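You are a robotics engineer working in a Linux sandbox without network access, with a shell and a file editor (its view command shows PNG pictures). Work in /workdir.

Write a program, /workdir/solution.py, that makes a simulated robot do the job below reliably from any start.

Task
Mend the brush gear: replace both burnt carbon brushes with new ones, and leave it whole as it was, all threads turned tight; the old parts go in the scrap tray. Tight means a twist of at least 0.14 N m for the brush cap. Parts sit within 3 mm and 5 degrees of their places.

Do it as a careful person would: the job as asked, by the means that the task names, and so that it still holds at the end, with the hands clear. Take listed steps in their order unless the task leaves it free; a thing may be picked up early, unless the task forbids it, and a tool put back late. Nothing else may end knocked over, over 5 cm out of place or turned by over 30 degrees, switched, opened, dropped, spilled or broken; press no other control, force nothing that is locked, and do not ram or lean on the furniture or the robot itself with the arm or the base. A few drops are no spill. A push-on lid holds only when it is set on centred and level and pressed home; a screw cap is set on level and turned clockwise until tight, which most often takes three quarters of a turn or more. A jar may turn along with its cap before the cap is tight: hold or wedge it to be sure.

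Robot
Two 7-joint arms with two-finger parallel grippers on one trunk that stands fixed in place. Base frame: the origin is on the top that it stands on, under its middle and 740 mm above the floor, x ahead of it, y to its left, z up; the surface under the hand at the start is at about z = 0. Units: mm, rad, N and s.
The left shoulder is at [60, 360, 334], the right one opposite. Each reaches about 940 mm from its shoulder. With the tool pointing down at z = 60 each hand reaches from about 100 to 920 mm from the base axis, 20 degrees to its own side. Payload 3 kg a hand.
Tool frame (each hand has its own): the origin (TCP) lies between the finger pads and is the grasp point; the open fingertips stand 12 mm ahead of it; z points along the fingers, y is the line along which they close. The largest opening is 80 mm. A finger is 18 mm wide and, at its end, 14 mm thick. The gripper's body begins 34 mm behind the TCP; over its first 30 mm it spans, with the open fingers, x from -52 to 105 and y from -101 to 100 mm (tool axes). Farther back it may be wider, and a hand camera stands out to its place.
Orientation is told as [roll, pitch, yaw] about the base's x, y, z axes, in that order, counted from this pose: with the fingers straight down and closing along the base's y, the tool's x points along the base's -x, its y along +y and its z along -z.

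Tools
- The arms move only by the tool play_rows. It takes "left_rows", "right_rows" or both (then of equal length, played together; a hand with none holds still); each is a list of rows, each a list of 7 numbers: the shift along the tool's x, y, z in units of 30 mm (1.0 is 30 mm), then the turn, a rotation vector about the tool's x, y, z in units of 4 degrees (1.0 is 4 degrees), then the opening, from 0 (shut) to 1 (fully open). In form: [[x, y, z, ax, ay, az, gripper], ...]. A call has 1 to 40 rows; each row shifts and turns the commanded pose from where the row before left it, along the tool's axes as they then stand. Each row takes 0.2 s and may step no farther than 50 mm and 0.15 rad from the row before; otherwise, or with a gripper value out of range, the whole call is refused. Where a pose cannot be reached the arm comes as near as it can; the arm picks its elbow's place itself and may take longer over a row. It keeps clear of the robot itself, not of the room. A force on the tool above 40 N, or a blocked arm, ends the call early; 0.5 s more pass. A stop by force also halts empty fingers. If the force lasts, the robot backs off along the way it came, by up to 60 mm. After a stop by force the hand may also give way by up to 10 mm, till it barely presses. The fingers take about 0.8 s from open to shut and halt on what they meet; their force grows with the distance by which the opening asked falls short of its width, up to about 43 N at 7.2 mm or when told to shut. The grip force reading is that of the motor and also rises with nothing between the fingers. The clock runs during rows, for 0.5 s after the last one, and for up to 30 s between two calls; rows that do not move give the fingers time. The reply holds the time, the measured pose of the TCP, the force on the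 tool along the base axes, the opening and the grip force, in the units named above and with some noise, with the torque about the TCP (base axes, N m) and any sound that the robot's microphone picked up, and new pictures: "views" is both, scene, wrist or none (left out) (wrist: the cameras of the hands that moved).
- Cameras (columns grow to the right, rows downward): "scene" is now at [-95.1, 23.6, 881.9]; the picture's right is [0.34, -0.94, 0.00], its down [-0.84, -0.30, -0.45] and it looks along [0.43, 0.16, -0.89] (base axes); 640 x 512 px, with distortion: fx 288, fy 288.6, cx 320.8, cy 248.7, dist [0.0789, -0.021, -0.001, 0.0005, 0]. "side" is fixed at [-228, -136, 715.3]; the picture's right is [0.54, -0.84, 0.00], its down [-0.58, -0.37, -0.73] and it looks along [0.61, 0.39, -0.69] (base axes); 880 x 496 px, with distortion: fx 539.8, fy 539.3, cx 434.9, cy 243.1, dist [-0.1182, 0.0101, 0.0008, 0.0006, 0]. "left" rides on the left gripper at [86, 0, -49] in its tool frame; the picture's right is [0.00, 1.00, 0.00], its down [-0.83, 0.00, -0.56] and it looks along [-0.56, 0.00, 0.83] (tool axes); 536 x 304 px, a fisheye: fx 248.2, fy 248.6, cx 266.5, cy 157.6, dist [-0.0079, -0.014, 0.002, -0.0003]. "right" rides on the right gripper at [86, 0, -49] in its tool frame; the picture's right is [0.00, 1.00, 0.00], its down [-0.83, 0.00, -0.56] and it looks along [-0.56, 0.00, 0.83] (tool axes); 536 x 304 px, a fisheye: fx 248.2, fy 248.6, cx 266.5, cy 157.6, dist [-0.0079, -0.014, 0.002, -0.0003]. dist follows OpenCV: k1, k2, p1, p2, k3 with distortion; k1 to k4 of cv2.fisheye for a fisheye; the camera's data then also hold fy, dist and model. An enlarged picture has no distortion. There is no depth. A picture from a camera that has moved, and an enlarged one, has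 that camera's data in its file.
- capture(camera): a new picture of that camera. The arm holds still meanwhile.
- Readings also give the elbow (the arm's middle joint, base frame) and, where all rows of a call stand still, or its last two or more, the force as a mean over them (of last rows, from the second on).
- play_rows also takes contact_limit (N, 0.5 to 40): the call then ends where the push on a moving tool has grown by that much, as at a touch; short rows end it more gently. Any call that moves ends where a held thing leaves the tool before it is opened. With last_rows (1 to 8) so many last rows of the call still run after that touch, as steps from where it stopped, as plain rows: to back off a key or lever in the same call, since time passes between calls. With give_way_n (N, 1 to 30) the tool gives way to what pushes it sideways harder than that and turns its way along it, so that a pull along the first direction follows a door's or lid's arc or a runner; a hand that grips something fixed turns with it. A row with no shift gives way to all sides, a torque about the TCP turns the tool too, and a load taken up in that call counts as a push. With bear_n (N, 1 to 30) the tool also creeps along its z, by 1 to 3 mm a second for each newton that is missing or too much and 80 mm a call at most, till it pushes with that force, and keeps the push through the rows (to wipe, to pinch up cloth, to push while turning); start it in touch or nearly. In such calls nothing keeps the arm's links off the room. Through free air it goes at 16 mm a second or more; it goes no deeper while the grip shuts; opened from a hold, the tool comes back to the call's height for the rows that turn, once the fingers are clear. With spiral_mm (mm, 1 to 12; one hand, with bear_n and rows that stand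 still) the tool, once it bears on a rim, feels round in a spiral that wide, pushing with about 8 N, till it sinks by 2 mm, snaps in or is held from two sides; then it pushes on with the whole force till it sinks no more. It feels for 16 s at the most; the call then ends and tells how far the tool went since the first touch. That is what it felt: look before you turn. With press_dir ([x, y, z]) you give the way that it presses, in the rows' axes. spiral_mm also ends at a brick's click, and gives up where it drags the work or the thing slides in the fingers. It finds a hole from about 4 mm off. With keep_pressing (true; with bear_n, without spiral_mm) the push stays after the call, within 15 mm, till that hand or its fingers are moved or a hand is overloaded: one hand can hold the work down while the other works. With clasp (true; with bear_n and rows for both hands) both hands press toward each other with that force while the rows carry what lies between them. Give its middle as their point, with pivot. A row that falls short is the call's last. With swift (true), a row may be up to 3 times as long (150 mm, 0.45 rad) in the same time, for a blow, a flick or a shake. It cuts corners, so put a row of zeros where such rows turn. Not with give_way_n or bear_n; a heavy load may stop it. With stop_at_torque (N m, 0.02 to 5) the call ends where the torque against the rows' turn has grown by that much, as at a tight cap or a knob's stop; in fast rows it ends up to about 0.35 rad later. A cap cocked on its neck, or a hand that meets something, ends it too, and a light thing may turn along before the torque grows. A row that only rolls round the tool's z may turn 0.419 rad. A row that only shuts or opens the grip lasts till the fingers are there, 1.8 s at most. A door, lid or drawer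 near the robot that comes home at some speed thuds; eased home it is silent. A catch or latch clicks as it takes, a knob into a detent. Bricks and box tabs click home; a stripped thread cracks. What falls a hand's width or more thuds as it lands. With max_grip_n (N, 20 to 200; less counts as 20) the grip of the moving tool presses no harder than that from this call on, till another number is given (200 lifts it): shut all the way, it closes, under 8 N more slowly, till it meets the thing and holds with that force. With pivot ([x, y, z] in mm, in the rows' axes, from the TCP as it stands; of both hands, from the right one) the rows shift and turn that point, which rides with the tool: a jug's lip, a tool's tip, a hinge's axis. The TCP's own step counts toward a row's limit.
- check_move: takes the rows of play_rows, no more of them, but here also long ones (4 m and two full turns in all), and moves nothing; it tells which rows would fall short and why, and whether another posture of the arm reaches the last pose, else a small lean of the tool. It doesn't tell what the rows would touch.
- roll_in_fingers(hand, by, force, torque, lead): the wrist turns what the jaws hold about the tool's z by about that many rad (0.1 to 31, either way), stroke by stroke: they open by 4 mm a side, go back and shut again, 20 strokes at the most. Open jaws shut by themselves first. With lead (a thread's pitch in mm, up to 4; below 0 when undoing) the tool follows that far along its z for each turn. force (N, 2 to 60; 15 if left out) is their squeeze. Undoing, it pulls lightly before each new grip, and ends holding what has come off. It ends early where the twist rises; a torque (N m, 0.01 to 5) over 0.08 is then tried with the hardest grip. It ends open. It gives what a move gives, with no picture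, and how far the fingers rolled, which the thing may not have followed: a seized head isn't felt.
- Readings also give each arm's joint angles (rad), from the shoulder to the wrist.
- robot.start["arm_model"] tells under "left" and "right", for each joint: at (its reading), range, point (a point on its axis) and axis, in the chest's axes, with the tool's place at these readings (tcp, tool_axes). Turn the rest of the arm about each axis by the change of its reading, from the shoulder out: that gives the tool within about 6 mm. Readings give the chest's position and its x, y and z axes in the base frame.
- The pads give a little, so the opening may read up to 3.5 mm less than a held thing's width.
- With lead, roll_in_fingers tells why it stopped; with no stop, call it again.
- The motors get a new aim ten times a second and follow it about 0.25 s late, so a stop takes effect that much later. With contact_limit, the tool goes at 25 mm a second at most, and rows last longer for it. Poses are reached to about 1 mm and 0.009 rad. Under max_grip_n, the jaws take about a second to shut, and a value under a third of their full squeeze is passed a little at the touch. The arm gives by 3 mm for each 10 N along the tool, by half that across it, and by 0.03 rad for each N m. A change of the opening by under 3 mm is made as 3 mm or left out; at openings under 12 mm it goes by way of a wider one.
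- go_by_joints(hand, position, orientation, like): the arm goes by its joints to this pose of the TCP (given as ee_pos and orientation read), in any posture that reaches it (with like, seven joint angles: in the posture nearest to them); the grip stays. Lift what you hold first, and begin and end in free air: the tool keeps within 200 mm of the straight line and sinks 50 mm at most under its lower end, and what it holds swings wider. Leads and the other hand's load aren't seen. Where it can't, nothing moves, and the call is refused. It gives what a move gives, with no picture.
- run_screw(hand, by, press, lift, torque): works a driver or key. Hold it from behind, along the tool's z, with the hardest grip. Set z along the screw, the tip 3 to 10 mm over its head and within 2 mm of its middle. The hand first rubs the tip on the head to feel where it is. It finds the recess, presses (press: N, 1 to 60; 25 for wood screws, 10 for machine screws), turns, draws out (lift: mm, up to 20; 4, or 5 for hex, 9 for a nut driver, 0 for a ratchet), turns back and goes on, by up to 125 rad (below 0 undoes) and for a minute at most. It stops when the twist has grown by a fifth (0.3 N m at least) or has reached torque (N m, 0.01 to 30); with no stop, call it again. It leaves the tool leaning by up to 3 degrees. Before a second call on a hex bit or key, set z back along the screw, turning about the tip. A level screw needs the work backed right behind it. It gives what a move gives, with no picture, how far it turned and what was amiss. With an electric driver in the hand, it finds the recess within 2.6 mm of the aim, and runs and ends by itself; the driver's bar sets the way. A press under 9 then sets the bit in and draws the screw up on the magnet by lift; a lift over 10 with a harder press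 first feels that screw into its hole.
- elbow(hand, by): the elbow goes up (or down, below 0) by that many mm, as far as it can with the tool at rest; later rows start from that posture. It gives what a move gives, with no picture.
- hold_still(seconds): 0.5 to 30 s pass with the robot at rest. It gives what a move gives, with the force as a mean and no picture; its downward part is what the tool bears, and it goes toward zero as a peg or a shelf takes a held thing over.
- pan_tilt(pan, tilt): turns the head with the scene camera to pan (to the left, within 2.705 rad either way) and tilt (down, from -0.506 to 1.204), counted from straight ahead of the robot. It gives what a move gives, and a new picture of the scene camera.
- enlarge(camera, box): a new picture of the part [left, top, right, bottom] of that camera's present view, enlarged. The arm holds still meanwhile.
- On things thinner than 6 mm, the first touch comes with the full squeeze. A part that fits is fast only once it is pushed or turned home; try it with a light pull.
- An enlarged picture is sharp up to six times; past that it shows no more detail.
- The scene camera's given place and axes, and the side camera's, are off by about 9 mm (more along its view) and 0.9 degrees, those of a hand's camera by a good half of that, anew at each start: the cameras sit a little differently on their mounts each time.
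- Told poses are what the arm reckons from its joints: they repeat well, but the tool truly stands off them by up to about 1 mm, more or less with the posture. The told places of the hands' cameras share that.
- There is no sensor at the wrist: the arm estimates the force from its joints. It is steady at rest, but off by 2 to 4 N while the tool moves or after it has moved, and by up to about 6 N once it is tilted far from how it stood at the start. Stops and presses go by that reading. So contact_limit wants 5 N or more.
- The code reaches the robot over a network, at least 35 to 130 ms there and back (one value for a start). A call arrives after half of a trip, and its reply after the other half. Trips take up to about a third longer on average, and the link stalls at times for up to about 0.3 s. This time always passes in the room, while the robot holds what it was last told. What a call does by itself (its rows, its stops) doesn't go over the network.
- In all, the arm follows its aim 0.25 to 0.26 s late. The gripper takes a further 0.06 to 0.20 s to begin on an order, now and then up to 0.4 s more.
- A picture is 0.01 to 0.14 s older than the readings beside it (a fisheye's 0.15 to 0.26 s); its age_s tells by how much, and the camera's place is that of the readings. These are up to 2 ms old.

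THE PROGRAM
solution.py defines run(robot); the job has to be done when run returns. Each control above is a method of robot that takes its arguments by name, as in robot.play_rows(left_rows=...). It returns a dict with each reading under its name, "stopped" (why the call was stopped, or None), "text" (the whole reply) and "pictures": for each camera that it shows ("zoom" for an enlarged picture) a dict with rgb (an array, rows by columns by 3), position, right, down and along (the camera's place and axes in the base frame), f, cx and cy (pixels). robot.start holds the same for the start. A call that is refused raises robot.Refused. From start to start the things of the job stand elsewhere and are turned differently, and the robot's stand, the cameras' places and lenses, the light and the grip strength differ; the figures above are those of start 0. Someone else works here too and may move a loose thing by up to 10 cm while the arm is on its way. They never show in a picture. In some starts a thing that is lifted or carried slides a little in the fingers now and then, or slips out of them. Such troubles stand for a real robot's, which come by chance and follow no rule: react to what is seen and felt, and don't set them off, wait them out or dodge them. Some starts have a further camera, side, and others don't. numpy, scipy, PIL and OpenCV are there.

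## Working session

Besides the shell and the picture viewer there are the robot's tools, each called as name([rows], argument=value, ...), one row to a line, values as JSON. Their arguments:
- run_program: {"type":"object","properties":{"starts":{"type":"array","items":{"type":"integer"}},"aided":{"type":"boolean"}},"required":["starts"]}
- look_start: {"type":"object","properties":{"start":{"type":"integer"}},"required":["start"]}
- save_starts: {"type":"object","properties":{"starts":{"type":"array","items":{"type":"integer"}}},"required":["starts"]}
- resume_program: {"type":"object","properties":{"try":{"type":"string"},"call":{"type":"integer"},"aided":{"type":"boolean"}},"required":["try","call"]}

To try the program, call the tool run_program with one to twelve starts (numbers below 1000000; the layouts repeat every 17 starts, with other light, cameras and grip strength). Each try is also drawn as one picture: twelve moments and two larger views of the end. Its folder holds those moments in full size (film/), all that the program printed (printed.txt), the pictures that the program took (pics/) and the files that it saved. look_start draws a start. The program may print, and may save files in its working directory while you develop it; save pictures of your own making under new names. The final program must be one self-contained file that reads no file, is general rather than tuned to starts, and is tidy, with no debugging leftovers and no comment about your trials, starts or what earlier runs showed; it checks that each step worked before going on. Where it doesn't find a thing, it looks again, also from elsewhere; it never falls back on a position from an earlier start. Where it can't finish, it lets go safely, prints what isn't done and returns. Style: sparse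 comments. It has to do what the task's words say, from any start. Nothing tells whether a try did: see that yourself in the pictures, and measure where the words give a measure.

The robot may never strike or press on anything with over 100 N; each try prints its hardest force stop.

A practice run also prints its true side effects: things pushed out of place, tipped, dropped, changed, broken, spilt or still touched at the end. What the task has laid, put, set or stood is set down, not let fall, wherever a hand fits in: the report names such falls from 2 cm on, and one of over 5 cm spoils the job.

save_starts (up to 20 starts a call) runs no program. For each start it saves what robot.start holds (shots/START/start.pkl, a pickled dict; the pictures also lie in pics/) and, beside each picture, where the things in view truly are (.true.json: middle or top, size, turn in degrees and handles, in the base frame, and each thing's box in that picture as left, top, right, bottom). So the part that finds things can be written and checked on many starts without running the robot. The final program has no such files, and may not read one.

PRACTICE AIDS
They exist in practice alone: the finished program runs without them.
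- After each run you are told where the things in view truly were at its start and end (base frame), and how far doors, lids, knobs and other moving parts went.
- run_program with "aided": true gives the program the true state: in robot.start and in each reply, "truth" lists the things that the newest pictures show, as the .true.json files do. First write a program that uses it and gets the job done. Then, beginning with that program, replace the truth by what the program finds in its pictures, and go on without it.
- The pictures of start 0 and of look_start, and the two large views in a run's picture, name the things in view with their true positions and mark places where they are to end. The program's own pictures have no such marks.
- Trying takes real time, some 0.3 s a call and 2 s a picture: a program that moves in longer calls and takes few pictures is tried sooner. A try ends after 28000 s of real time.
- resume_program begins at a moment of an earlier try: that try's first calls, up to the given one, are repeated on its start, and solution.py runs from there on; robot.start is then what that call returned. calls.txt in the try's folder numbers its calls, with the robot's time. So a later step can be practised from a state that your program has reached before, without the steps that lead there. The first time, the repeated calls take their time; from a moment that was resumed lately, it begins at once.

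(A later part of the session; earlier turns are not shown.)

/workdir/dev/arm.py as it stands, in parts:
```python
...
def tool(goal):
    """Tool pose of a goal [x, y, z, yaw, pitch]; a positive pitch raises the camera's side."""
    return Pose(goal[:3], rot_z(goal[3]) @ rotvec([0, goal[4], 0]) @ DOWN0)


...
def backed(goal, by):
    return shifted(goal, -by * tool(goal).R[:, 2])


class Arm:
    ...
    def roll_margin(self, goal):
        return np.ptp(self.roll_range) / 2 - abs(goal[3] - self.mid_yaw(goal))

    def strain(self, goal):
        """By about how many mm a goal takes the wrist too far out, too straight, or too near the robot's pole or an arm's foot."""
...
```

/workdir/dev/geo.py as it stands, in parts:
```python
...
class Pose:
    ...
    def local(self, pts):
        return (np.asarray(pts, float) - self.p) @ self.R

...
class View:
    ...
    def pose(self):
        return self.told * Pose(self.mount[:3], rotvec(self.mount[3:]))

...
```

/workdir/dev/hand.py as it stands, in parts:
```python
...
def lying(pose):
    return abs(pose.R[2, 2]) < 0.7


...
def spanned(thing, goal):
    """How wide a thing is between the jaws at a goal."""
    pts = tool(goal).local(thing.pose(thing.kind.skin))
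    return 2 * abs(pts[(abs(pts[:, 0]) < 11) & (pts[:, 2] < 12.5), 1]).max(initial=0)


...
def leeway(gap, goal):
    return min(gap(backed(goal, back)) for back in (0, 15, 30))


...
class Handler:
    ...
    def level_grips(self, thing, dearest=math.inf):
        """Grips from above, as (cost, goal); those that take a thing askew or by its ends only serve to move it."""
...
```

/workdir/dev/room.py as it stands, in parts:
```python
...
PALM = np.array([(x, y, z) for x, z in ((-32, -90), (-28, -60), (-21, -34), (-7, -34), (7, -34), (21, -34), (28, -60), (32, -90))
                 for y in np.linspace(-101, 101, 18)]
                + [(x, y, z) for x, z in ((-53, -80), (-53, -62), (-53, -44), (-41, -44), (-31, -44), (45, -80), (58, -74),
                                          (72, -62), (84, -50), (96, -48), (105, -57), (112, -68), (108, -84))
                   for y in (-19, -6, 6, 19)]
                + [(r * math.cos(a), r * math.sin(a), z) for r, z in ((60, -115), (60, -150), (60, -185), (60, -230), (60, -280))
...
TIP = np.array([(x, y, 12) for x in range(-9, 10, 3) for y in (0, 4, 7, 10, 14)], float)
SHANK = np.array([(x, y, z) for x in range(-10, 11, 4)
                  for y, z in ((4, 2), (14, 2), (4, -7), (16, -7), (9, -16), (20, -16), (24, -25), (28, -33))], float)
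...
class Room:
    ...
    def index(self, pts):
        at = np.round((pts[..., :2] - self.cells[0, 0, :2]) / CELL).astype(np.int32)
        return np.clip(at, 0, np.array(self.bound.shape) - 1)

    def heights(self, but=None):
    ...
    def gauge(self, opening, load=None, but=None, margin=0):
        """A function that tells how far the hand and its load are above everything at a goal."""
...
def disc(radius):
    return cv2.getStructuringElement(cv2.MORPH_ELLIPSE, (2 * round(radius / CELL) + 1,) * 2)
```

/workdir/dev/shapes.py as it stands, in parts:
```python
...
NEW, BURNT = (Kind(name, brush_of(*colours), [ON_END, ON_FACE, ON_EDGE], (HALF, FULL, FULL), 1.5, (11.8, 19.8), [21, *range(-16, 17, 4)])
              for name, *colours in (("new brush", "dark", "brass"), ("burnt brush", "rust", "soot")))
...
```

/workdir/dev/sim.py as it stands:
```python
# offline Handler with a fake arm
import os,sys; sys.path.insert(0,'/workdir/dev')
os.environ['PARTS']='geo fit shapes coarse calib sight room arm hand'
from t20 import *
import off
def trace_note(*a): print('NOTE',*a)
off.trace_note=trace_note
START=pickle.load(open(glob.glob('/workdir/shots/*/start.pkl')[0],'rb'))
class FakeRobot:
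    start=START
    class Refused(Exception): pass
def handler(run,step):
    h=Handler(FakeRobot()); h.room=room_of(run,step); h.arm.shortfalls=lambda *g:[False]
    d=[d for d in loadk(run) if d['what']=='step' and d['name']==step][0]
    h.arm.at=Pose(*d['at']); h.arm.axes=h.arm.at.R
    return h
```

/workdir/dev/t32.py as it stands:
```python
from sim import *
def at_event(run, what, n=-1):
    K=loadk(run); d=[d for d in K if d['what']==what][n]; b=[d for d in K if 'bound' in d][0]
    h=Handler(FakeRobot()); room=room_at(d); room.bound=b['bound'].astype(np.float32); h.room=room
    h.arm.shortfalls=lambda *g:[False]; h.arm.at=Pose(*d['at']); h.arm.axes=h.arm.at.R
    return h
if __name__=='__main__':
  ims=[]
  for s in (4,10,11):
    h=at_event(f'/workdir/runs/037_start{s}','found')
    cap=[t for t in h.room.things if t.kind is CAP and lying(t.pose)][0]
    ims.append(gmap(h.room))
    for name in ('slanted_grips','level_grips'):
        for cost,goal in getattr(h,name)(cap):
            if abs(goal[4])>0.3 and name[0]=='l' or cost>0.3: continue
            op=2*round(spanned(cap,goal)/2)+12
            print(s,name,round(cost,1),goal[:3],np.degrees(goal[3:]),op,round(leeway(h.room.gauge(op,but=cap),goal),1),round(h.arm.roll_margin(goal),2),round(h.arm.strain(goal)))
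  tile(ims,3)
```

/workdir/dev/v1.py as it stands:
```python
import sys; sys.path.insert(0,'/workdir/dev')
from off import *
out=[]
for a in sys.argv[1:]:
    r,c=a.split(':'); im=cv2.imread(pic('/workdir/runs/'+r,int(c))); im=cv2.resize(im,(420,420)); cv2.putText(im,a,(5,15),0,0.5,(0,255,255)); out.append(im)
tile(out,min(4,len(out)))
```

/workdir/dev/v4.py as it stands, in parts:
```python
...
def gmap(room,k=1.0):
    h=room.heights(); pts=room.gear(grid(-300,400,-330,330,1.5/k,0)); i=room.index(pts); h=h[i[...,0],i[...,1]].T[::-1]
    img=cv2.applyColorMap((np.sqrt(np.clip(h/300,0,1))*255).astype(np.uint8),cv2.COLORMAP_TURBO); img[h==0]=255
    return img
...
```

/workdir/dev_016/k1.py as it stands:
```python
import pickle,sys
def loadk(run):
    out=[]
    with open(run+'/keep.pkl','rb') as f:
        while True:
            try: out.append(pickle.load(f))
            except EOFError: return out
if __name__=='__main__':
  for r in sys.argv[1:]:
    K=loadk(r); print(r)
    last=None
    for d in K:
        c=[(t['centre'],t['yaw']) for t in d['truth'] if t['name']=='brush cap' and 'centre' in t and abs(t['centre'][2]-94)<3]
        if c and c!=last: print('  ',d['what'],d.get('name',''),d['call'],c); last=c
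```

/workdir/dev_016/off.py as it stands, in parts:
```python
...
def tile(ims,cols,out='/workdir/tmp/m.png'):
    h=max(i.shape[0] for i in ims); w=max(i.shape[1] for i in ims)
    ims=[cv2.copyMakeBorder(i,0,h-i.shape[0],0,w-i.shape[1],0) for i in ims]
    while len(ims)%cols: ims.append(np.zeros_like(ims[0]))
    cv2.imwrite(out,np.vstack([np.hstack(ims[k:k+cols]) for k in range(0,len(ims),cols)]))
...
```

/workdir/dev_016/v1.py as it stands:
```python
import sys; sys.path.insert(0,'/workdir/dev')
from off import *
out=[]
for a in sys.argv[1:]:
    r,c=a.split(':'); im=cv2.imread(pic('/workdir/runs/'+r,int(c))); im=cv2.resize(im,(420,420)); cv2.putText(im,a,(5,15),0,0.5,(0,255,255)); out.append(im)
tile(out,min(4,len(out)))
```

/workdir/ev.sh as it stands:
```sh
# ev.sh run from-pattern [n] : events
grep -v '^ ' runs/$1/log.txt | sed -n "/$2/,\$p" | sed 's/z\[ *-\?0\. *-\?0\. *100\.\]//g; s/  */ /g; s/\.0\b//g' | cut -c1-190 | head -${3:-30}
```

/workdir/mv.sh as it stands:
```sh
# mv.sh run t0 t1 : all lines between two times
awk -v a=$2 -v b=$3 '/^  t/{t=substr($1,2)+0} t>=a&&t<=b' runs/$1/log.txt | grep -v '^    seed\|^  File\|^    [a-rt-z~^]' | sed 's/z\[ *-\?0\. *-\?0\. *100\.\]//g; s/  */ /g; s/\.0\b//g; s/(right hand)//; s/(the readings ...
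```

```bash
cd /workdir; for s in 2; do echo == $s; grep -n 'TEST DROP\|LOST\|FOUND\|on seat\|GLANCE\|STEP' runs/041_start$s/log.txt | tail -22 | sed 's/z\[ *-\?0\. *-\?0\. *100\.\]//g; s/  */ /g; s/\.0\b//g' | cut -c1-200; done; ls runs/041_start2/pics | tail -22 | tr '\n' ' '
```

```text
== 2
1:STEP finding the parts 0 call 0
19:STEP standing the new brushes up 36.9 call 28
20:STEP taking off the guard 36.9 call 28
32:STEP unscrewing cap 1 69.9 call 42
59:STEP unscrewing cap 2 127.8 call 71
86:STEP scrapping burnt brush 1 183.6 call 100
93:NOTE TEST DROP ('scrapping burnt brush 1', 'burnt brush') [348.3 125.4 128.5]
95:NOTE LOST a part has slipped from the fingers
97:LOST burnt brush [348.4 125.4 106.9] yaw45.4 TRUE [350, 124, 81] yaw-135 tilt0 
101:NOTE on seat 0.307140016341176 1
118:NOTE on seat 0.29323821585671583 0
136:NOTE on seat 0.2745610425649047 1
142_zoom.json 142_zoom.png 145_zoom.json 145_zoom.png 149_zoom.json 149_zoom.png 152_zoom.json 152_zoom.png 156_zoom.json 156_zoom.png 159_zoom.json 159_zoom.png 162_zoom.json 162_zoom.png 165_zoom.json 165_zoom.png 169_zoom.json 169_zoom.png 172_zoom.json 172_zoom.png 180_zoom.json 180_zoom.png 
```

```bash
cd /workdir; cat dev/off.py dev/t20.py dev/v4.py | head -120
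```

```text
# offline helpers
import json, glob, os, re, sys, time
import numpy as np, cv2
for f in os.environ.get('PARTS','geo fit shapes coarse calib sight room arm').split():
    exec(open(f'/workdir/dev/{f}.py').read())
np.set_printoptions(suppress=True, precision=2, linewidth=200)
def load(png, mount=None):
    d=json.load(open(png[:-4]+'.json')); d['rgb']=cv2.imread(png)[...,::-1]
    return View(d, mount)
def draw(view, shape, pose, img=None, k=2, col=(0,255,0)):
    if img is None: img=cv2.resize(np.ascontiguousarray(view.pic['rgb'][...,::-1]),None,fx=k,fy=k,interpolation=cv2.INTER_CUBIC)
    pts,px,n,s=outline(view,shape,pose)
    for p in px: cv2.circle(img,tuple(((p+0.5)*k*16-8).astype(int)),16,col,-1,cv2.LINE_AA,4)
    return img
def tile(ims,cols,out='/workdir/tmp/m.png'):
    h=max(i.shape[0] for i in ims); w=max(i.shape[1] for i in ims)
    ims=[cv2.copyMakeBorder(i,0,h-i.shape[0],0,w-i.shape[1],0) for i in ims]
    while len(ims)%cols: ims.append(np.zeros_like(ims[0]))
    cv2.imwrite(out,np.vstack([np.hstack(ims[k:k+cols]) for k in range(0,len(ims),cols)]))
GC={1:(325.3,99),2:(325.3,99),4:(325.3,99),9:(325.3,99),5:(254.6,28.3),3:(219.2,-7.1)}
def gear_true(s): return flat(*GC.get(s%17,(290,63.6)),0,rad(45))
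FINGER = np.array([(x, y, z) for x in (-10, 10) for y, z in ((0, 13), (15, 13), (50, -34), (8, -34), (0, -10))], float)
LENS=Pose([86,0,-49],Rotation.from_matrix(np.column_stack([[0,1,0],[-0.828,0,-0.5605],[-0.5605,0,0.828]])).as_matrix())
def wrist(png,m,width=80):
    v=load(png,m); at=v.told*LENS.inv(); v.at=at
    for side in (-1,1): v.cover(at((FINGER+[0,width/2,0])*[1,side,1]))
    return v
BR={0:[(179,134,23,-106),(239,246,23,113)],1:[(231,426,23,59),(340,293,23,44)],2:[(259,173,23,34),(384,428,23,-92)],3:[(94,56,23,-133),(189,81,23,163)],4:[(225,216,23,-112),(255,184,23,30)],5:[(134,94,23,109),(252,280,23,91)],6:[(184,124,23,146),(294,317,23,-151)],7:[(159,182,23,-9),(529,237,23,172)],8:[(156,149,23,9),(394,89,31,41)],9:[(215,138,23,-101),(330,239,23,-20)],10:[(215,248,23,82),(275,221,23,-135)],11:[(232,167,23,140),(460,364,23,-171)],12:[(296,248,23,165),(406,158,6,85)],13:[(327,311,23,62),(430,430,23,156)],14:[(164,131,23,95),(399,200,6,-172)],15:[(241,256,23,0),(382,-24,23,-84)],16:[(154,131,23,-133),(326,-24,23,0)]}
S14=[35,36,37,41,42,44,45,46,47,48,49,50]
import pickle
def setup(s):
    m,p,yaw=pickle.load(open('/workdir/tmp/cal14.pkl','rb'))[s]
    fs=sorted(glob.glob(f'/workdir/runs/014_start{s}/pics/*zoom.png'))
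    vs=[wrist(f,m) for f in fs[1:]]
    tint=np.median(np.vstack([v.soft[:380][v.clear[:380]>0] for v in vs[2:6]]),0)
    G=flat(*p,yaw)
    room=Room(G,tint); room.add(GUARD,G); room.prepare(vs)
    return [v for v in vs if v.f<400],[v for v in vs if v.f>=400],room
LOG=[]
def trace_seed(kind,rest,at,m,pose,score): LOG.append(f'{rest}@{at[0]:.0f},{at[1]:.0f}:{m:.2f}>{score:.2f}')
def hmap(room,k=2,but=None):
    h=room.heights(but)[50:320,100:380]
    img=cv2.applyColorMap((np.sqrt(np.clip(h/300,0,1))*255).astype(np.uint8),cv2.COLORMAP_TURBO); img[h==0]=255
    return cv2.resize(img[::-1,::-1],None,fx=k,fy=k,interpolation=cv2.INTER_NEAREST)
def pic(run,call):
    calls=[int(l.split()[0]) for l in open(run+'/calls.txt') if 'enlarge' in l]
    fs=sorted(glob.glob(run+'/pics/*zoom.png'),key=lambda f:int(f.split('/')[-1].split('_')[0]))
    return fs[calls.index(call)]
import sys; sys.path.insert(0,'/workdir/dev')
from v4 import *
def room_at(d):
    room=Room(Pose(*d['gear']),d['tint'],vec(60,-360))
    for n,p in d['things']: room.add(KINDS[n],p and Pose(*p))
    return room
def glances(runs,name,what='glance'):
    for r in runs:
        for d in loadk(r):
            if d['what']==what and d['kind']==name:
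                v=load(pic(r,d['call']),d['mount']); at=Pose(*d['at'])
                for side in (-1,1): v.cover(at((FINGER+[0,d['width']/2,0])*[1,side,1]))
                yield r,d,v
R18=sorted(glob.glob('/workdir/runs/018_*'))
if __name__=='__main__':
  P=lambda x:np.percentile(x,[5,50,95]).round(2)
  for r,d,v in glances(R18,'burnt brush'):
    pose=Pose(*d['pose'])
    tr=[t for t in d['truth'] if t['name']=='burnt carbon brush' and 'centre' in t and np.linalg.norm(pose.p-t['centre'])<4]
    if not tr: continue
    H=np.dstack(hues(v.soft,d['tint']))
    s=r[-7:]
    for part in BURNT.shape:
        pts=faces(v,BURNT.shape,part,pose); pts=pts[(abs(pts[:,0])<4)]
        px,ok=v.shows(pose(pts)); h=sample(H,px[ok]); s+=f' | {P(h[:,0])[1]} r{P(h[:,1])} y{P(h[:,2])}'
    pts=pose(grid(-30,31,-25,26,3,-23).reshape(-1,3)); pts=pts[abs(pose.local(pts)[:,0])>10]
    px,ok=v.shows(pts); h=sample(H,px[ok]); s+=f' | tray r{P(h[:,1])} y{P(h[:,2])}'
    print(s)
import sys; sys.path.insert(0,'/workdir/dev')
from off import *
from k1 import loadk
KINDS={k.name:k for k in (GUARD,CAP,NEW,BURNT,TRAY)}
def room_of(run, step):
    K=loadk(run); b=[d for d in K if 'bound' in d][0]; d=[d for d in K if d['what']=='step' and d['name']==step][0]
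    room=Room(Pose(*d['gear']),d['tint'],vec(60,-360)); room.bound=np.minimum(room.bound,b['bound']).astype(np.float32)
    for n,p in d['things']: room.add(KINDS[n],p and Pose(*p))
    return room
def gmap(room,k=1.0):
    h=room.heights(); pts=room.gear(grid(-300,400,-330,330,1.5/k,0)); i=room.index(pts); h=h[i[...,0],i[...,1]].T[::-1]
    img=cv2.applyColorMap((np.sqrt(np.clip(h/300,0,1))*255).astype(np.uint8),cv2.COLORMAP_TURBO); img[h==0]=255
    return img
if __name__=='__main__':
    tile([gmap(room_of(f'/workdir/runs/016_start{s}','fitting new brush 2')) for s in (12,14,15,16)],4)
```

```bash
cd /workdir; bash mv.sh 041_start2 183 260 170 | head -50; grep enlarge runs/041_start2/calls.txt | tail -16 | cut -c1-60
```

```text
 t183.6 n1 p[304.1 309.9 47.6] y241.2 p-0.1 w0 f[-0.2 -0.1 -0.7] e[ 266. -126. 432.] 
STEP scrapping burnt brush 1 183.6 call 100
 t188.5 n21 p[348.3 125.2 150.4] y135.3 p-0 w31.8 f[-0.5 1.3 -0.4] e[ 206. -244. 602.] 
SITS 103 burnt brush [-0. -0.2 4. ] 0.54 0.25 [348.3 125. 85. ] TRUE [350, 124, 81] yaw-135 tilt0
 t189.8 n1 p[348.5 125.4 132.1] y135.3 p-0 w31.8 f[-1.3 -0.1 -0.2] e[ 215. -237. 594.] 
 t191.8 n7 p[348.5 125.6 102.4] y135.3 p-0 w31.8 f[-2. 0.7 0.8] e[ 228. -227. 580.] {'cl': 12}
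 t193.1 n2 p[348.6 125.6 102.5] y135.3 p-0 w11.8 f[-2.1 0.6 0.9] e[ 228. -227. 580.] {'max_grip_n': 200}
 t194.7 n5 p[348.3 125.4 128.5] y135.3 p-0 w11.8 f[-0.5 0.4 -0.5] e[ 216. -236. 593.] 
NOTE TEST DROP ('scrapping burnt brush 1', 'burnt brush') [348.3 125.4 128.5]
 t197.1 n2 p[348.3 125.4 128.4] y135.3 p-0 w0 f[-0.7 0.3 -0.4] e[ 216. -236. 593.] 
NOTE LOST a part has slipped from the fingers
 t198.7 n1 p[348.2 125.4 128.4] y135.3 p-0 w79.9 f[-0.7 0.4 -0.3] e[ 216. -236. 593.] 
LOST burnt brush [348.4 125.4 106.9] yaw45.4 TRUE [350, 124, 81] yaw-135 tilt0 
 t202.8 n17 p[323. 82.1 250. ] y59.3 p-0 w79.9 f[-0.4 0.6 -0.1] e[ 104. -288. 650.] 
 t206.8 n16 p[367.6 79.2 250.1] y159.3 p-0 w79.9 f[-1.4 -1.1 -1. ] e[ 131. -284. 644.] 
 t212.9 n26 p[299. 119.6 249.5] y-20.7 p0 w79.9 f[ 0.5 -0.6 -0.2] e[ 117. -273. 644.] 
NOTE on seat 0.307140016341176 1
 t224.1 n5 p[323.3 101.1 230.5] y-34.7 p0 w79.9 f[-0.6 -0.8 0.5] e[ 126. -273. 642.] 
 t232.4 n37 p[323.2 101. 230.1] y230.3 p0 w79.9 f[ 0. 1. -0.1] e[ 140. -281. 641.] 
 t235.8 n12 p[423. 326.5 289.4] y215.3 p0 w79.9 f[-1.4 -1.1 0. ] e[ 232. -112. 458.] 
 t240.4 n19 p[308.9 298.6 290.4] y105.3 p-0 w79.9 f[-0.2 -0.1 -0.2] e[ 182. -159. 561.] 
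 t244.1 n14 p[321.8 100.7 339.6] y45.3 p-0 w79.9 f[-1.8 0.2 -1.2] e[ 86. -301. 654.] 
 t247.9 n15 p[493.8 -13. 340.1] y135.3 p-0 w79.9 f[-0.7 -0.4 -0.3] e[ 129. -306. 649.] 
NOTE on seat 0.29323821585671583 0
31 52.3 s enlarge
45 73.8 s enlarge
74 132.9 s enlarge
103 188.6 s enlarge
113 202.9 s enlarge
116 206.9 s enlarge
119 213.0 s enlarge
122 224.2 s enlarge
125 232.5 s enlarge
128 235.8 s enlarge
131 240.5 s enlarge
134 244.1 s enlarge
137 248.0 s enlarge
140 265.5 s enlarge
143 271.3 s enlarge
150 276.4 s enlarge
```

```bash
cd /workdir; python dev/v1.py 041_start2:103 041_start2:113 041_start2:116 041_start2:122
```

```text
(no output)
```

View /workdir/tmp/m.png

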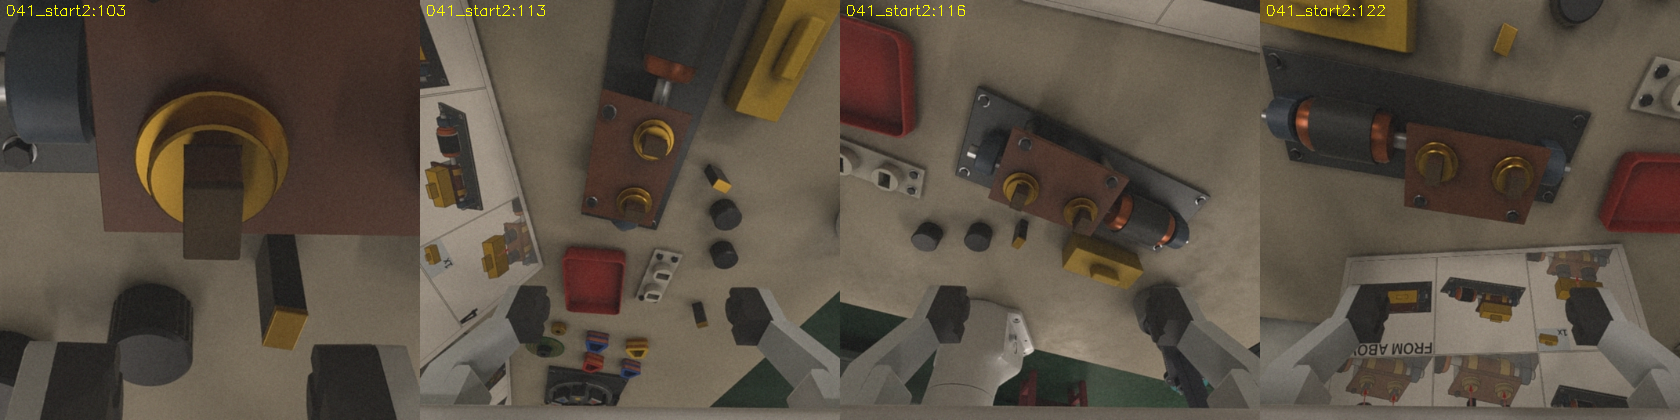

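```bash
cd /workdir; for r in runs/0{3,4}*; do awk -v r=$r '/^LOST/{l=$2" "$3} /NOTE on seat/{s=s" "substr($4,1,4)} /^FOUND|^Traceback/{ if(s!="") print r, l, s, ($1=="FOUND"? $4 $5 $6 $7:"notfound"); s=""}' $r/log.txt; done | cut -c6-120 | head -70; cat runs/0{3,4}*/log.txt | grep 'SITS.*burnt' | sed 's/.*burnt brush//; s/\] /]|/' | cut -d'|' -f2 | awk '{print $1, $2}' | sort -k2 | awk '{printf "%s/%s ", $1,$2}'
```

```text
035_start2 guard [323.5  0.80 100.12.]yaw45.1
036_start7 burnt brush  0.34 0.45 [264.637.983.]
037_start0 guard [290.2  0.86 64.895.4]yaw45.2z[
037_start0 brush cap  0.04 [337.7321.114.]
037_start10 brush cap  0.06 [356.193.518.8]yaw-86.3
037_start11 guard [288.9  0.80 65.93.4]yaw45.5z[
037_start11 brush cap  0.62 [312.789.5100.]
037_start11 brush cap  0.0 [302.9328.314.]
037_start11 new brush  0.01 [230.3168.623.]
037_start11 brush cap  0.0 [306.2297.114.]
037_start11 brush cap  0.17 0.16 [-73.8-19.118.8]yaw14.4
037_start31 guard [289.9  0.83 62.395.4]yaw44.9z[
037_start31 brush cap  0.61 [314.187.3100.]
037_start4 guard [177.5  0.00 149.419.4]yaw16.4z[
037_start4 brush cap  0.02 [283.246.714.]
037_start4 brush cap  0.63 [298.175.100.]
037_start4 brush cap  0.03 [157.6235.818.8]yaw-8.5
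037_start46 brush cap  0.04 notfound
038_start3 guard [106.  0.00 0.00 0.00 notfound
038_start5 guard [232.  0.00 220.219.4]yaw-111.9z[
038_start5 guard [274.6  0.00 219.619.4]yaw-111.9z[
038_start5 guard [277.2  0.00 219.119.4]yaw-112.2z[
038_start5 guard [276.9  0.00 219.419.4]yaw-112.2z[
038_start5 guard [276.8  0.00 219.919.4]yaw-111.9z[
038_start5 guard [277.4  0.00 219.319.4]yaw-112.1z[
038_start5 guard [276.9  0.00 218.619.4]yaw-112.2z[
038_start5 guard [277.1  0.00 219.419.4]yaw-113.0z[
039_start1 brush cap  0.13 [297.1197.214.]
039_start11 brush cap  0.0 [302.4329.414.]
039_start11 brush cap  0.0 [302.4329.614.]
039_start11 brush cap  0.0 [302.4329.614.]
039_start11 brush cap  0.0 [302.6329.514.]
039_start11 brush cap  0.0 [302.3329.714.]
039_start11 brush cap  0.0 [302.5329.714.]
039_start11 brush cap  0.0 [302.5329.714.]
039_start11 brush cap  0.0 [302.5329.514.]
039_start11 guard [248.8  0.00 221.519.4]yaw134.6z[
039_start11 guard [247.9  0.00 222.419.4]yaw134.6z[
039_start11 guard [246.9  0.00 224.19.4]yaw134.3z[
039_start11 guard [246.1  0.00 225.19.4]yaw134.3z[
039_start11 guard [245.1  0.00 226.19.4]yaw134.2z[
039_start11 guard [244.8  0.00 228.19.4]yaw133.8z[
039_start11 guard [242.6  0.00 229.619.4]yaw134.1z[
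039_start11 guard [241.9  0.00 231.219.4]yaw134.3z[
040_start0 guard [217.6  0.00 0.00 275.219.4]yaw9.2z[
040_start0 new brush  0.19 [165.3101.6.]
040_start0 new brush  0.14 [182.132.66.]
040_start1 brush cap  0.0 [302.2272.614.]
040_start13 brush cap  0.09 [256.9213.914.]
040_start3 brush cap  0.0 [183.5237.318.8]yaw31.0
040_start3 brush cap  0.0 [150.6223.614.]
040_start3 brush cap  0.0 [272.8292.414.]
041_start0 new brush  0.22 [191.4145.610.]
041_start0 new brush  0.01 [464.730.56.]
041_start15 burnt brush  0.38 [315.789.183.]
041_start15 burnt brush  0.00 [366.9205.56.]
041_start16 burnt brush  0.02 [380.8116.531.]
041_start16 new brush  0.02 0.02 0.02 notfound
041_start2 burnt brush  0.30 0.29 0.27 notfound
041_start3 new brush  0.02 [154.631.76.]
041_start4 burnt brush  0.36 [347.8124.381.]
041_start4 burnt brush  0.32 0.41 [298.873.983.]
041_start4 new brush  0.01 [521.5129.210.]
041_start6 new brush  0.0 [295.8316.123.]
041_start9 burnt brush  0.02 [533.1205.527.]
041_start9 new brush  0.02 [344.980.584.]
0.50/0.21 0.53/0.22 0.61/0.22 0.48/0.24 0.50/0.24 0.54/0.25 0.56/0.25 0.62/0.25 0.68/0.25 0.58/0.27 0.57/0.28 0.57/0.29 0.54/0.30 0.63/0.30 0.65/0.30 0.66/0.30 0.56/0.32 0.57/0.32 0.62/0.32 0.62/0.32 0.63/0.33 0.60/0.34 0.62/0.34 0.67/0.34 0.67/0.34 0.64/0.35 0.69/0.35 0.68/0.36 0.66/0.37 0.66/0.37 0.61/0.38 0.62/0.38 0.64/0.38 0.69/0.38 0.70/0.38 0.72/0.38 0.65/0.39 0.68/0.39 0.70/0.39 0.61/0.40 0.64/0.40 0.65/0.40 0.67/0.40 0.67/0.40 0.70/0.40 0.72/0.40 0.74/0.40 0.55/0.41 0.66/0.41 0.71/0.41 0.65/0.42 0.67/0.42 0.67/0.42 0.68/0.42 0.76/0.42 0.68/0.43 0.72/0.43 0.68/0.44 0.67/0.45 0.72/0.45 0.79/0.45 0.58/0.46 0.63/0.46 0.68/0.46 0.69/0.46 0.64/0.49 0.76/0.51 0.59/0.53 0.76/0.54 0.71/0.55 0.77/0.55 awk: fatal: cannot open file `runs/030_start14/log.txt' for reading: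 No such file or directory
awk: fatal: cannot open file `runs/031_start14/log.txt' for reading: No such file or directory
awk: fatal: cannot open file `runs/032_start14/log.txt' for reading: No such file or directory
awk: fatal: cannot open file `runs/033_start14/log.txt' for reading: No such file or directory
awk: fatal: cannot open file `runs/034_start0/log.txt' for reading: No such file or directory
```

```bash
cd /workdir; bash ev.sh 041_start9 'fitting new brush' 60 | cut -c1-175
```

```text
STEP fitting new brush 1 284.9 call 164
NOTE grips 84
GLANCE 167 new brush [329.4 238.1 23. ] yaw160.8 -> [328.9 237.5 23. ] yaw160.6 0.72 TRUE [330, 239, 23] yaw-20 tilt0
NOTE TEST DROP ('fitting new brush 1', 'new brush') [349.3 122.3 156.3]
NOTE LOST a part has slipped from the fingers
LOST new brush [349.1 122.7 135.2] yaw-135.2 TRUE [330, 239, 23] yaw-20 tilt0 
NOTE on seat 0.028436772696659188 1
FOUND new brush [344.9 80.5 84. ] yaw-123.7 z[ 83. -55. 0.] TRUE [346, 81, 84] yaw-124 tilt90 
NOTE grips 0
NOTE grips 355
GLANCE 188 new brush [344.9 80.5 84. ] yaw-123.7 z[ 83. -55. 0.] -> [343.5 81.7 84. ] yaw56.4 z[ 83. -55. 0.] 0.50 TRUE [346, 81, 84] yaw-124 tilt90
NOTE grips 35
GLANCE 206 brush cap [286. 292. 14.] yaw-28.9 -> [284.3 290.4 14. ] yaw-3.6 0.67 TRUE [286, 291, 14] yaw-135 tilt0
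NOTE CLINGS
NOTE grips 0
NOTE grips 361
GLANCE 226 new brush [214. 202. 10.] yaw-93.6 z[100. -6. -0.] -> [214.8 202.2 10. ] yaw86.7 z[100. -6. 0.] 0.68 TRUE [217, 202, 10] yaw-94 tilt90
NOTE grips 28
GLANCE 250 brush cap [268. 238. 14.] yaw-90.9 -> [265.6 237. 14. ] yaw1.1 0.67 TRUE [267, 238, 14] yaw167 tilt0
NOTE grips 0
NOTE grips 733
GLANCE 265 new brush [304. 310. 10.] yaw-93.3 z[100. -6. -0.] -> [304. 309.8 10. ] yaw86.9 z[100. -5. 0.] 0.69 TRUE [307, 311, 10] yaw-93 tilt90
NOTE grips 1
NOTE grips 534
GLANCE 286 new brush [214. 202. 10.] yaw-33.1 z[55. 84. 0.] -> [212.4 202.1 10. ] yaw146.9 z[55. 84. 0.] 0.71 TRUE [214, 204, 10] yaw-33 tilt90
NOTE grips 1
NOTE grips 534
GLANCE 307 new brush [214. 202. 10.] yaw-33.1 z[55. 84. -0.] -> [214.1 202.2 10. ] yaw146.9 z[55. 84. 0.] 0.71 TRUE [216, 205, 10] yaw-33 tilt90
NOTE grips 1
NOTE grips 535
GLANCE 328 new brush [214. 202. 10.] yaw-33.1 z[55. 84. -0.] -> [214.1 203.4 10. ] yaw147.1 z[54. 84. 0.] 0.67 TRUE [216, 206, 10] yaw-33 tilt90
NOTE grips 1
NOTE grips 533
GLANCE 349 new brush [214. 202. 10.] yaw-32.9 z[54. 84. -0.] -> [213. 202.3 10. ] yaw147 z[55. 84. 0.] 0.70 TRUE [215, 205, 10] yaw-33 tilt90
NOTE grips 1
NOTE grips 536
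GLANCE 370 new brush [214. 202. 10.] yaw-33 z[55. 84. 0.] -> [213.2 202.6 10. ] yaw146.9 z[55. 84. 0.] 0.66 TRUE [216, 205, 10] yaw-33 tilt90
NOTE grips 1
NOTE grips 534
GLANCE 391 new brush [214. 202. 10.] yaw-33.1 z[55. 84. 0.] -> [214.8 203.9 10. ] yaw146.9 z[55. 84. 0.] 0.39 TRUE [216, 205, 10] yaw-33 tilt90
NOTE grips 1
NOTE grips 535
GLANCE 412 new brush [214. 202. 10.] yaw-33.1 z[55. 84. 0.] -> [212.9 201.7 10. ] yaw147 z[54. 84. 0.] 0.70 TRUE [215, 204, 10] yaw-33 tilt90
Traceback (most recent call last):
<run_path>.Trouble: a new brush cannot be taken squarely
```

```bash
cd /workdir; grep -n 'GLANCE 286' runs/041_start9/log.txt | cut -c1-30; awk '/GLANCE 265/{f=1} /GLANCE 307/{f=0} f' runs/041_start9/log.txt | sed 's/z\[ *-\?0\. *-\?0\. *100\.\]//g; s/  */ /g; s/\.0\b//g' | cut -c1-230 | head -60
```

```text
271:GLANCE 286 new brush [214.
GLANCE 265 new brush [304. 310. 10.] yaw-93.3 z[100. -6. -0.] -> [304. 309.8 10. ] yaw86.9 z[100. -5. 0.] 0.69 TRUE [307, 311, 10] yaw-93 tilt90
 t465.1 n1 p[304.3 309.6 43.1] y-3.1 p0 w36 f[ 0. -0.7 1.7] tz0.12 e[ 236. -110. 450.] 
 t467.2 n7 p[304.5 310.2 13.1] y-3.1 p0 w36 f[0. 0.3 2.2] tz-0.02 e[ 237. -103. 431.] {'contact_limit': 12}
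 t468.6 n2 p[304.5 310.2 12.9] y-3.1 p0 w11.9 f[0. 0.3 1.7] tz-0.09 e[ 237. -103. 431.] {'max_grip_n': 200}
 t471.1 n3 p[304. 309.7 24.9] y-3.1 p0 w11.9 f[-0.2 -1.5 -1.5] tz0.09 e[ 236. -106. 439.] 
 t474.4 n13 p[215.1 203. 41. ] y56.9 p0.1 w11.9 f[0.8 0.6 1. ] tz0.41 e[ 250. -168. 517.] 
 t476.1 n5 p[213.2 202.3 25.1] y56.9 p0.1 w11.9 f[0.6 0.5 1.1] tz0.35 e[ 250. -160. 509.] {'contact_limit': 8}
 t478.8 n17 p[213.3 202.4 13.2] y56.9 p0.1 w11.9 f[ 0. -0.3 2.2] tz0.13 e[ 252. -156. 502.] {'contact_limit': 6} stopped in row 10 (right hand): the force on the tool changed by as much as was asked
 t479.9 n1 p[213.3 202.4 13.1] y56.9 p0.1 w29.9 f[ 0. -0.3 2. ] tz0.12 e[ 252. -156. 502.] 
 t480.9 n2 p[213.3 201.9 53.3] y56.9 p0.1 w29.9 f[-1. 0.6 -0.2] tz0.21 e[ 244. -172. 527.] 
NOTE grips 1
 short [([225, 220, 16], 57, 48)] row 2, 3 (row 2: the arm is stretched; short by 4 mm and 0.035 rad; another posture of the arm reaches the last pose)
 short [([225, 220, 16], 57, 48)] row 7, 8 (row 7: the arm is stretched; short by 13 mm and 0 rad; another posture of the arm reaches the last pose)
 short [([225, 220, 16], 57, 48)] row 3, 4 (row 3: the arm is stretched; short by 12 mm and 0 rad; another posture of the arm reaches the last pose)
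 short [([225, 220, 16], 57, 48)] row 4 (row 4: the arm is stretched; short by 0 mm and 0.052 rad; another posture of the arm reaches the last pose)
 short [([225, 220, 16], 57, 48)] row 4, 5 (row 4: the arm is stretched; short by 5 mm and 0.035 rad; another posture of the arm reaches the last pose)
 short [([225, 220, 16], 57, 48)] row 4, 5 (row 4: the arm is stretched; short by 13 mm and 0 rad; another posture of the arm reaches the last pose)
 short [([225, 220, 16], 57, 48)] row 8, 9 (row 8: the arm is stretched; short by 13 mm and 0 rad; another posture of the arm reaches the last pose)
NOTE grips 534
 t486.1 n6 p[214.1 202.5 60.8] y56.9 p0 w35.9 f[-0.6 0.1 -0.2] tz0.1 e[ 243. -175. 531.] 
GLANCE 286 new brush [214. 202. 10.] yaw-33.1 z[55. 84. 0.] -> [212.4 202.1 10. ] yaw146.9 z[55. 84. 0.] 0.71 TRUE [214, 204, 10] yaw-33 tilt90
 t487.9 n1 p[212.5 202.3 43. ] y56.9 p0 w35.9 f[0.5 0.2 2.2] tz0.19 e[ 245. -167. 521.] 
 t489.9 n7 p[212.7 202.3 13. ] y56.9 p0 w35.9 f[0.7 0.7 1.8] tz0.27 e[ 249. -154. 503.] {'contact_limit': 12}
 t491.4 n2 p[212.7 202.3 12.8] y56.9 p0 w11.9 f[0.6 0.6 1.8] tz0.27 e[ 249. -154. 503.] {'max_grip_n': 200}
 t494.5 n3 p[213. 202.3 24.4] y56.9 p0 w11.9 f[-0.7 0.2 -2.8] tz0.13 e[ 247. -159. 510.] 
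 t496.5 n6 p[213.5 202.8 41.5] y56.9 p-0.1 w11.9 f[-2.2 1.2 0.9] tz0.19 e[ 245. -166. 521.] 
 t498.1 n5 p[214.4 202. 24.3] y56.9 p-0.1 w11.9 f[-0.1 -0.2 1.1] tz0.3 e[ 247. -159. 511.] {'contact_limit': 8}
 t500.8 n16 p[214.9 202.3 12.5] y56.9 p-0.1 w11.9 f[-0.6 0.6 2. ] tz0.11 e[ 252. -156. 502.] {'contact_limit': 6} stopped in row 10 (right hand): the force on the tool changed by as much as was asked
 t502.1 n1 p[214.8 202.3 12.5] y56.9 p-0.1 w29.9 f[-0.7 0.6 1.5] tz0.12 e[ 252. -156. 501.] 
 t503.1 n2 p[214.6 201.4 53. ] y56.9 p-0.1 w29.9 f[ 0.3 1.2 -1.4] tz0.15 e[ 245. -172. 527.] 
NOTE grips 1
 short [([225, 220, 16], 57, 48)] row 2, 3 (row 2: the arm is stretched; short by 3 mm and 0.035 rad; another posture of the arm reaches the last pose)
 short [([225, 220, 16], 57, 48)] row 7, 8 (row 7: the arm is stretched; short by 13 mm and 0 rad; another posture of the arm reaches the last pose)
 short [([225, 220, 16], 57, 48)] row 3, 4 (row 3: the arm is stretched; short by 11 mm and 0 rad; another posture of the arm reaches the last pose)
 short [([225, 220, 16], 57, 48)] row 4 (row 4: the arm is stretched; short by 0 mm and 0.052 rad; another posture of the arm reaches the last pose)
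 short [([225, 220, 16], 57, 48)] row 4, 5 (row 4: the arm is stretched; short by 5 mm and 0.035 rad; another posture of the arm reaches the last pose)
 short [([225, 220, 16], 57, 48)] row 4, 5 (row 4: the arm is stretched; short by 13 mm and 0 rad; another posture of the arm reaches the last pose)
 short [([225, 220, 16], 57, 48)] row 8, 9 (row 8: the arm is stretched; short by 12 mm and 0 rad; another posture of the arm reaches the last pose)
NOTE grips 534
 t508.8 n6 p[214.3 202.3 60.9] y56.9 p0 w35.9 f[ 0.1 -0.7 -1.5] tz0.16 e[ 243. -175. 531.] 
```

```bash
cd /workdir/dev; cat t35.py; cat > t40.py <<'E'
from t32 import *
import sys
ims=[]
for s in (9,0,4,15):
    h=at_event(f'/workdir/runs/041_start{s}','glance' if s==9 else 'found')
    ims.append(gmap(h.room))
tile(ims,4)
E
python t40.py
```

```text
from t32 import *
# simulate the erecting of a lying brush in crowded rooms, without the robot
import off
runs=sorted(glob.glob('/workdir/runs/03[56]_*')+glob.glob('/workdir/runs/040_*'))
def hold(h,t,grips):
    plan=h.plan_grip(t,grips)
    if plan is None: return False
    _,goal,_=plan; arm=h.arm; arm.at=tool(goal); arm.axes=arm.at.R; arm.joints=[0]*6+[arm.heading(goal)-goal[3]]; arm.width=spanned(t,goal)
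    h.held,h.grip,t.pose=t,arm.at.inv()*t.pose,None
    h.askew=False; LOG.append(f'take {t.kind.name[:5]} p{math.degrees(goal[4]):.0f}')
    return True
def put(h,pose):
    g=h.goal_for(pose); t=h.held; arm=h.arm
    t.pose=t.kind.resting(*pose.p[:2],0,0,squared(pose.R,UP)); h.held=None
    arm.at=tool(backed(g,40)); arm.axes=arm.at.R; arm.joints=[0]*6+[arm.heading(g)-g[3]]
    LOG.append(f'put@{pose.p[0]:.0f},{pose.p[1]:.0f}'); return True
rng=np.random.default_rng(int(sys.argv[1])); kind=sys.argv[2]
for r in runs[int(sys.argv[1])%2::2]:
    try: h=handler(r,'fitting new brush 1' if kind=='b' else 'screwing on cap 1')
    except IndexError: continue
    for t in h.room.things:
        if t.kind is GUARD: t.pose.p[2]=19.4
        if t.kind is not TRAY and h.room.on_plate(t.pose.p) and t.pose.p[2]>70: t.seat=t.pose
    h.arm.shortfalls=lambda *g:[max(h.arm.strain(x) for x in g[-2:])>60]
    h.take=lambda t,g:hold(h,t,g); h.set_down=lambda p:put(h,p)
    b=[t for t in h.room.things if t.kind is (NEW if kind=='b' else CAP)][0]
    top=h.room.heights(b)
    while True:
        at=b.pose.p[:2]+rng.normal(0,35,2); p=b.kind.resting(*at,0,rng.uniform(0,7),b.kind.rests[rng.integers(1,3)])
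        if top[tuple(h.room.index(p(b.kind.skin)).T)].max()<1: break
    b.pose=p; LOG.clear(); t0=time.time()
    try: h.fetch(b,rad(25)*(kind=='b')); res='OK'
    except Trouble as e: res=str(e)
    print(r[-11:],p.p.round(),res,f'{time.time()-t0:.0f}s',' '.join(LOG),flush=True)
```

View /workdir/tmp/m.png

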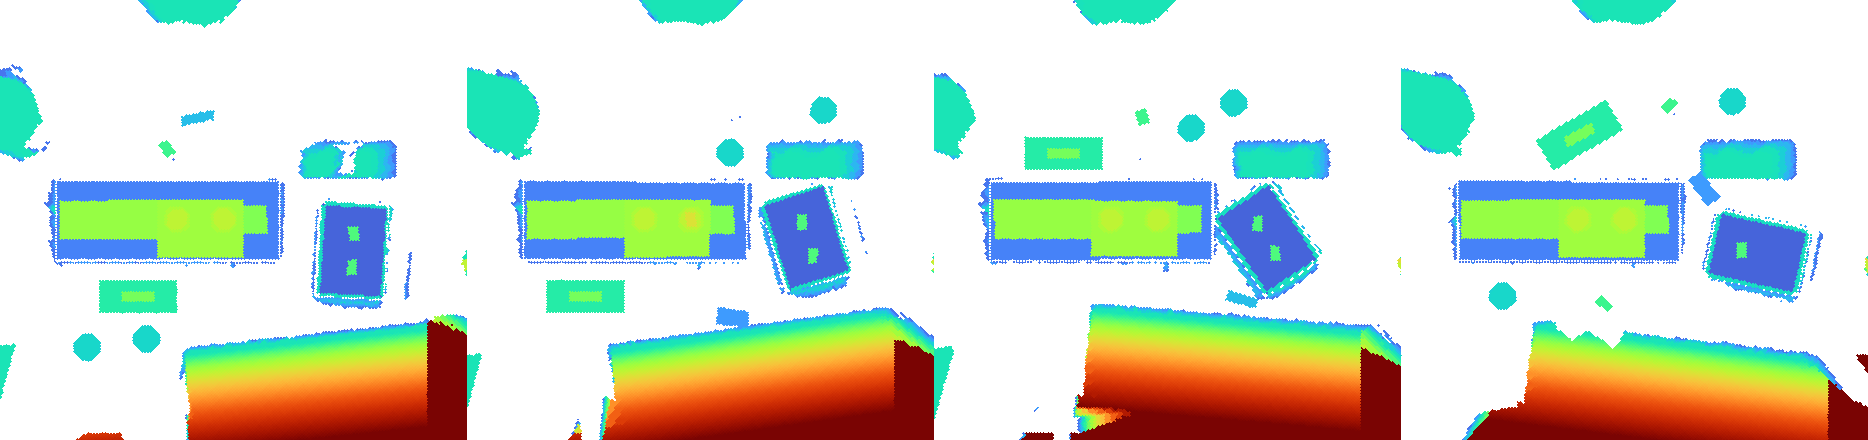

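```bash
cd /workdir/dev; cat > t41.py <<'E'
from t32 import *
import off
def parts(room,opening,but,goal):
    top=room.heights(but)
    tips, shanks = (np.vstack([(pts + [0, opening / 2, 0]) * [1, side, 1] for side in (-1, 1)]) for pts in (TIP, SHANK))
    out=[]
    for pts,g in ((tips,0),(shanks,3),(PALM,8)):
        under=cv2.dilate(top,disc(g)); out.append(min((at[:,2]-under[tuple(room.index(at).T)]).min() for b in (0,15,30) for at in [tool(backed(goal,b))(pts)]))
    return np.round(out)
for s in (0,4,15):
    h=at_event(f'/workdir/runs/041_start{s}','found')
    b=[t for t in h.room.things if t.kind in (NEW,BURNT) and t.pose is not None and lying(t.pose)][0]
    print(s,b.pose.p,h.room.gear.local(b.pose.p),math.degrees(math.atan2(b.pose.R[1,2],b.pose.R[0,2])))
    G=functools.cache(lambda o:h.room.gauge(o,but=b))
    res=[]
    for cost,goal in h.level_grips(b):
        for play in (12,8):
            op=2*round(spanned(b,goal)/2)+play
            if op<=80 and h.arm.roll_margin(goal)>-0.1: res.append((leeway(G(op),goal),cost,goal,op,play))
    res.sort(key=lambda r:-r[0])
    for g,c,goal,op,play in res[:6]: print('  ',round(g,1),round(c,1),goal[:3],np.degrees(goal[3:]),op,play,parts(h.room,op,b,goal),round(h.arm.strain(goal)))
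E
python t41.py; cd ..; for s in 0 4 15; do grep 'FOUND\|NOTE grips' runs/041_start$s/log.txt | tail -3| cut -c1-150; done
```

```text
0 [464.65  30.45   6.  ] [  98.19 -147.29    6.  ] 38.42659542818446
   -16.3 11.0 [474.05  37.91  14.61] [-36.57 -12.  ] 80 8 [ -7.  -3. -16.] 0
   -19.2 12.6 [455.25  22.99  15.68] [143.43  25.  ] 80 8 [  1.  10. -19.] 0
   -20.2 12.2 [458.39  25.48  15.68] [143.43  25.  ] 78 12 [  1.  10. -20.] 0
   -20.2 12.2 [458.39  25.48  15.68] [143.43  25.  ] 74 8 [  1.  10. -20.] 0
   -20.9 5.8 [461.52  27.96  14.61] [-51.57 -12.  ] 66 12 [-21. -17. -20.] 9
   -20.9 5.5 [464.65  30.45  14.61] [-51.57 -12.  ] 58 12 [-21. -17. -21.] 9
4 [521.53 129.21  10.  ] [ 161.07 -119.71   10.  ] 28.810834094342482
   -8.4 13.8 [532.04 135.    15.99] [133.81  35.  ] 78 8 [-4. -4. -8.] 0
   -8.4 5.5 [521.53 129.21  14.61] [-61.19 -12.  ] 58 12 [ 1.  5. -8.] 31
   -8.4 5.5 [521.53 129.21  14.61] [-61.19 -12.  ] 54 8 [ 1.  5. -8.] 31
   -8.4 5.8 [525.04 131.14  14.61] [-61.19 -12.  ] 66 12 [ 1.  7. -8.] 30
   -8.4 5.8 [525.04 131.14  14.61] [-61.19 -12.  ] 62 8 [ 1. -1. -8.] 30
   -8.4 6.1 [528.54 133.07  14.61] [-61.19 -12.  ] 74 12 [ 1. 11. -8.] 30
15 [366.86 205.54   6.  ] [153.65  45.79   6.  ] -6.744161426425277
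   1.0 11.5 [354.95 206.95  14.61] [113.26  12.  ] 78 8 [1. 9. 9.] 0
   -0.8 12.7 [358.92 206.48  15.68] [113.26  25.  ] 76 12 [ 1. 10. -1.] 0
   -0.8 13.1 [354.95 206.95  15.68] [113.26  25.  ] 78 8 [ 1.  3. -1.] 0
   -1.2 12.7 [358.92 206.48  15.68] [113.26  25.  ] 72 8 [-1. 10. -1.] 0
   -1.3 11.1 [358.92 206.48  14.61] [113.26  12.  ] 76 12 [-1.  9.  9.] 0
   -1.6 12.6 [354.95 206.95  15.68] [98.26 25.  ] 80 8 [ 1. -2. -1.] 0
FOUND new brush [464.7  30.5   6. ] yaw38.4 z[78. 62.  0.] TRUE [463.0, 29.0, 6.0] yaw78.0 tilt90 
NOTE grips 0
NOTE grips 0
FOUND new brush [521.5 129.2  10. ] yaw118.8 z[88. 48.  0.] TRUE [524.0, 129.0, 10.0] yaw119.0 tilt90 
NOTE grips 0
NOTE grips 0
FOUND burnt brush [315.7  89.1  83. ] yaw45.2 z[  0.   0. 100.] TRUE [315.0, 89.0, 81.0] yaw-135.0 tilt0 
FOUND burnt brush [366.9 205.5   6. ] yaw-6.7 z[ 99. -12.   0.] TRUE [366.0, 205.0, 6.0] yaw113.0 tilt90 
NOTE grips 0
```

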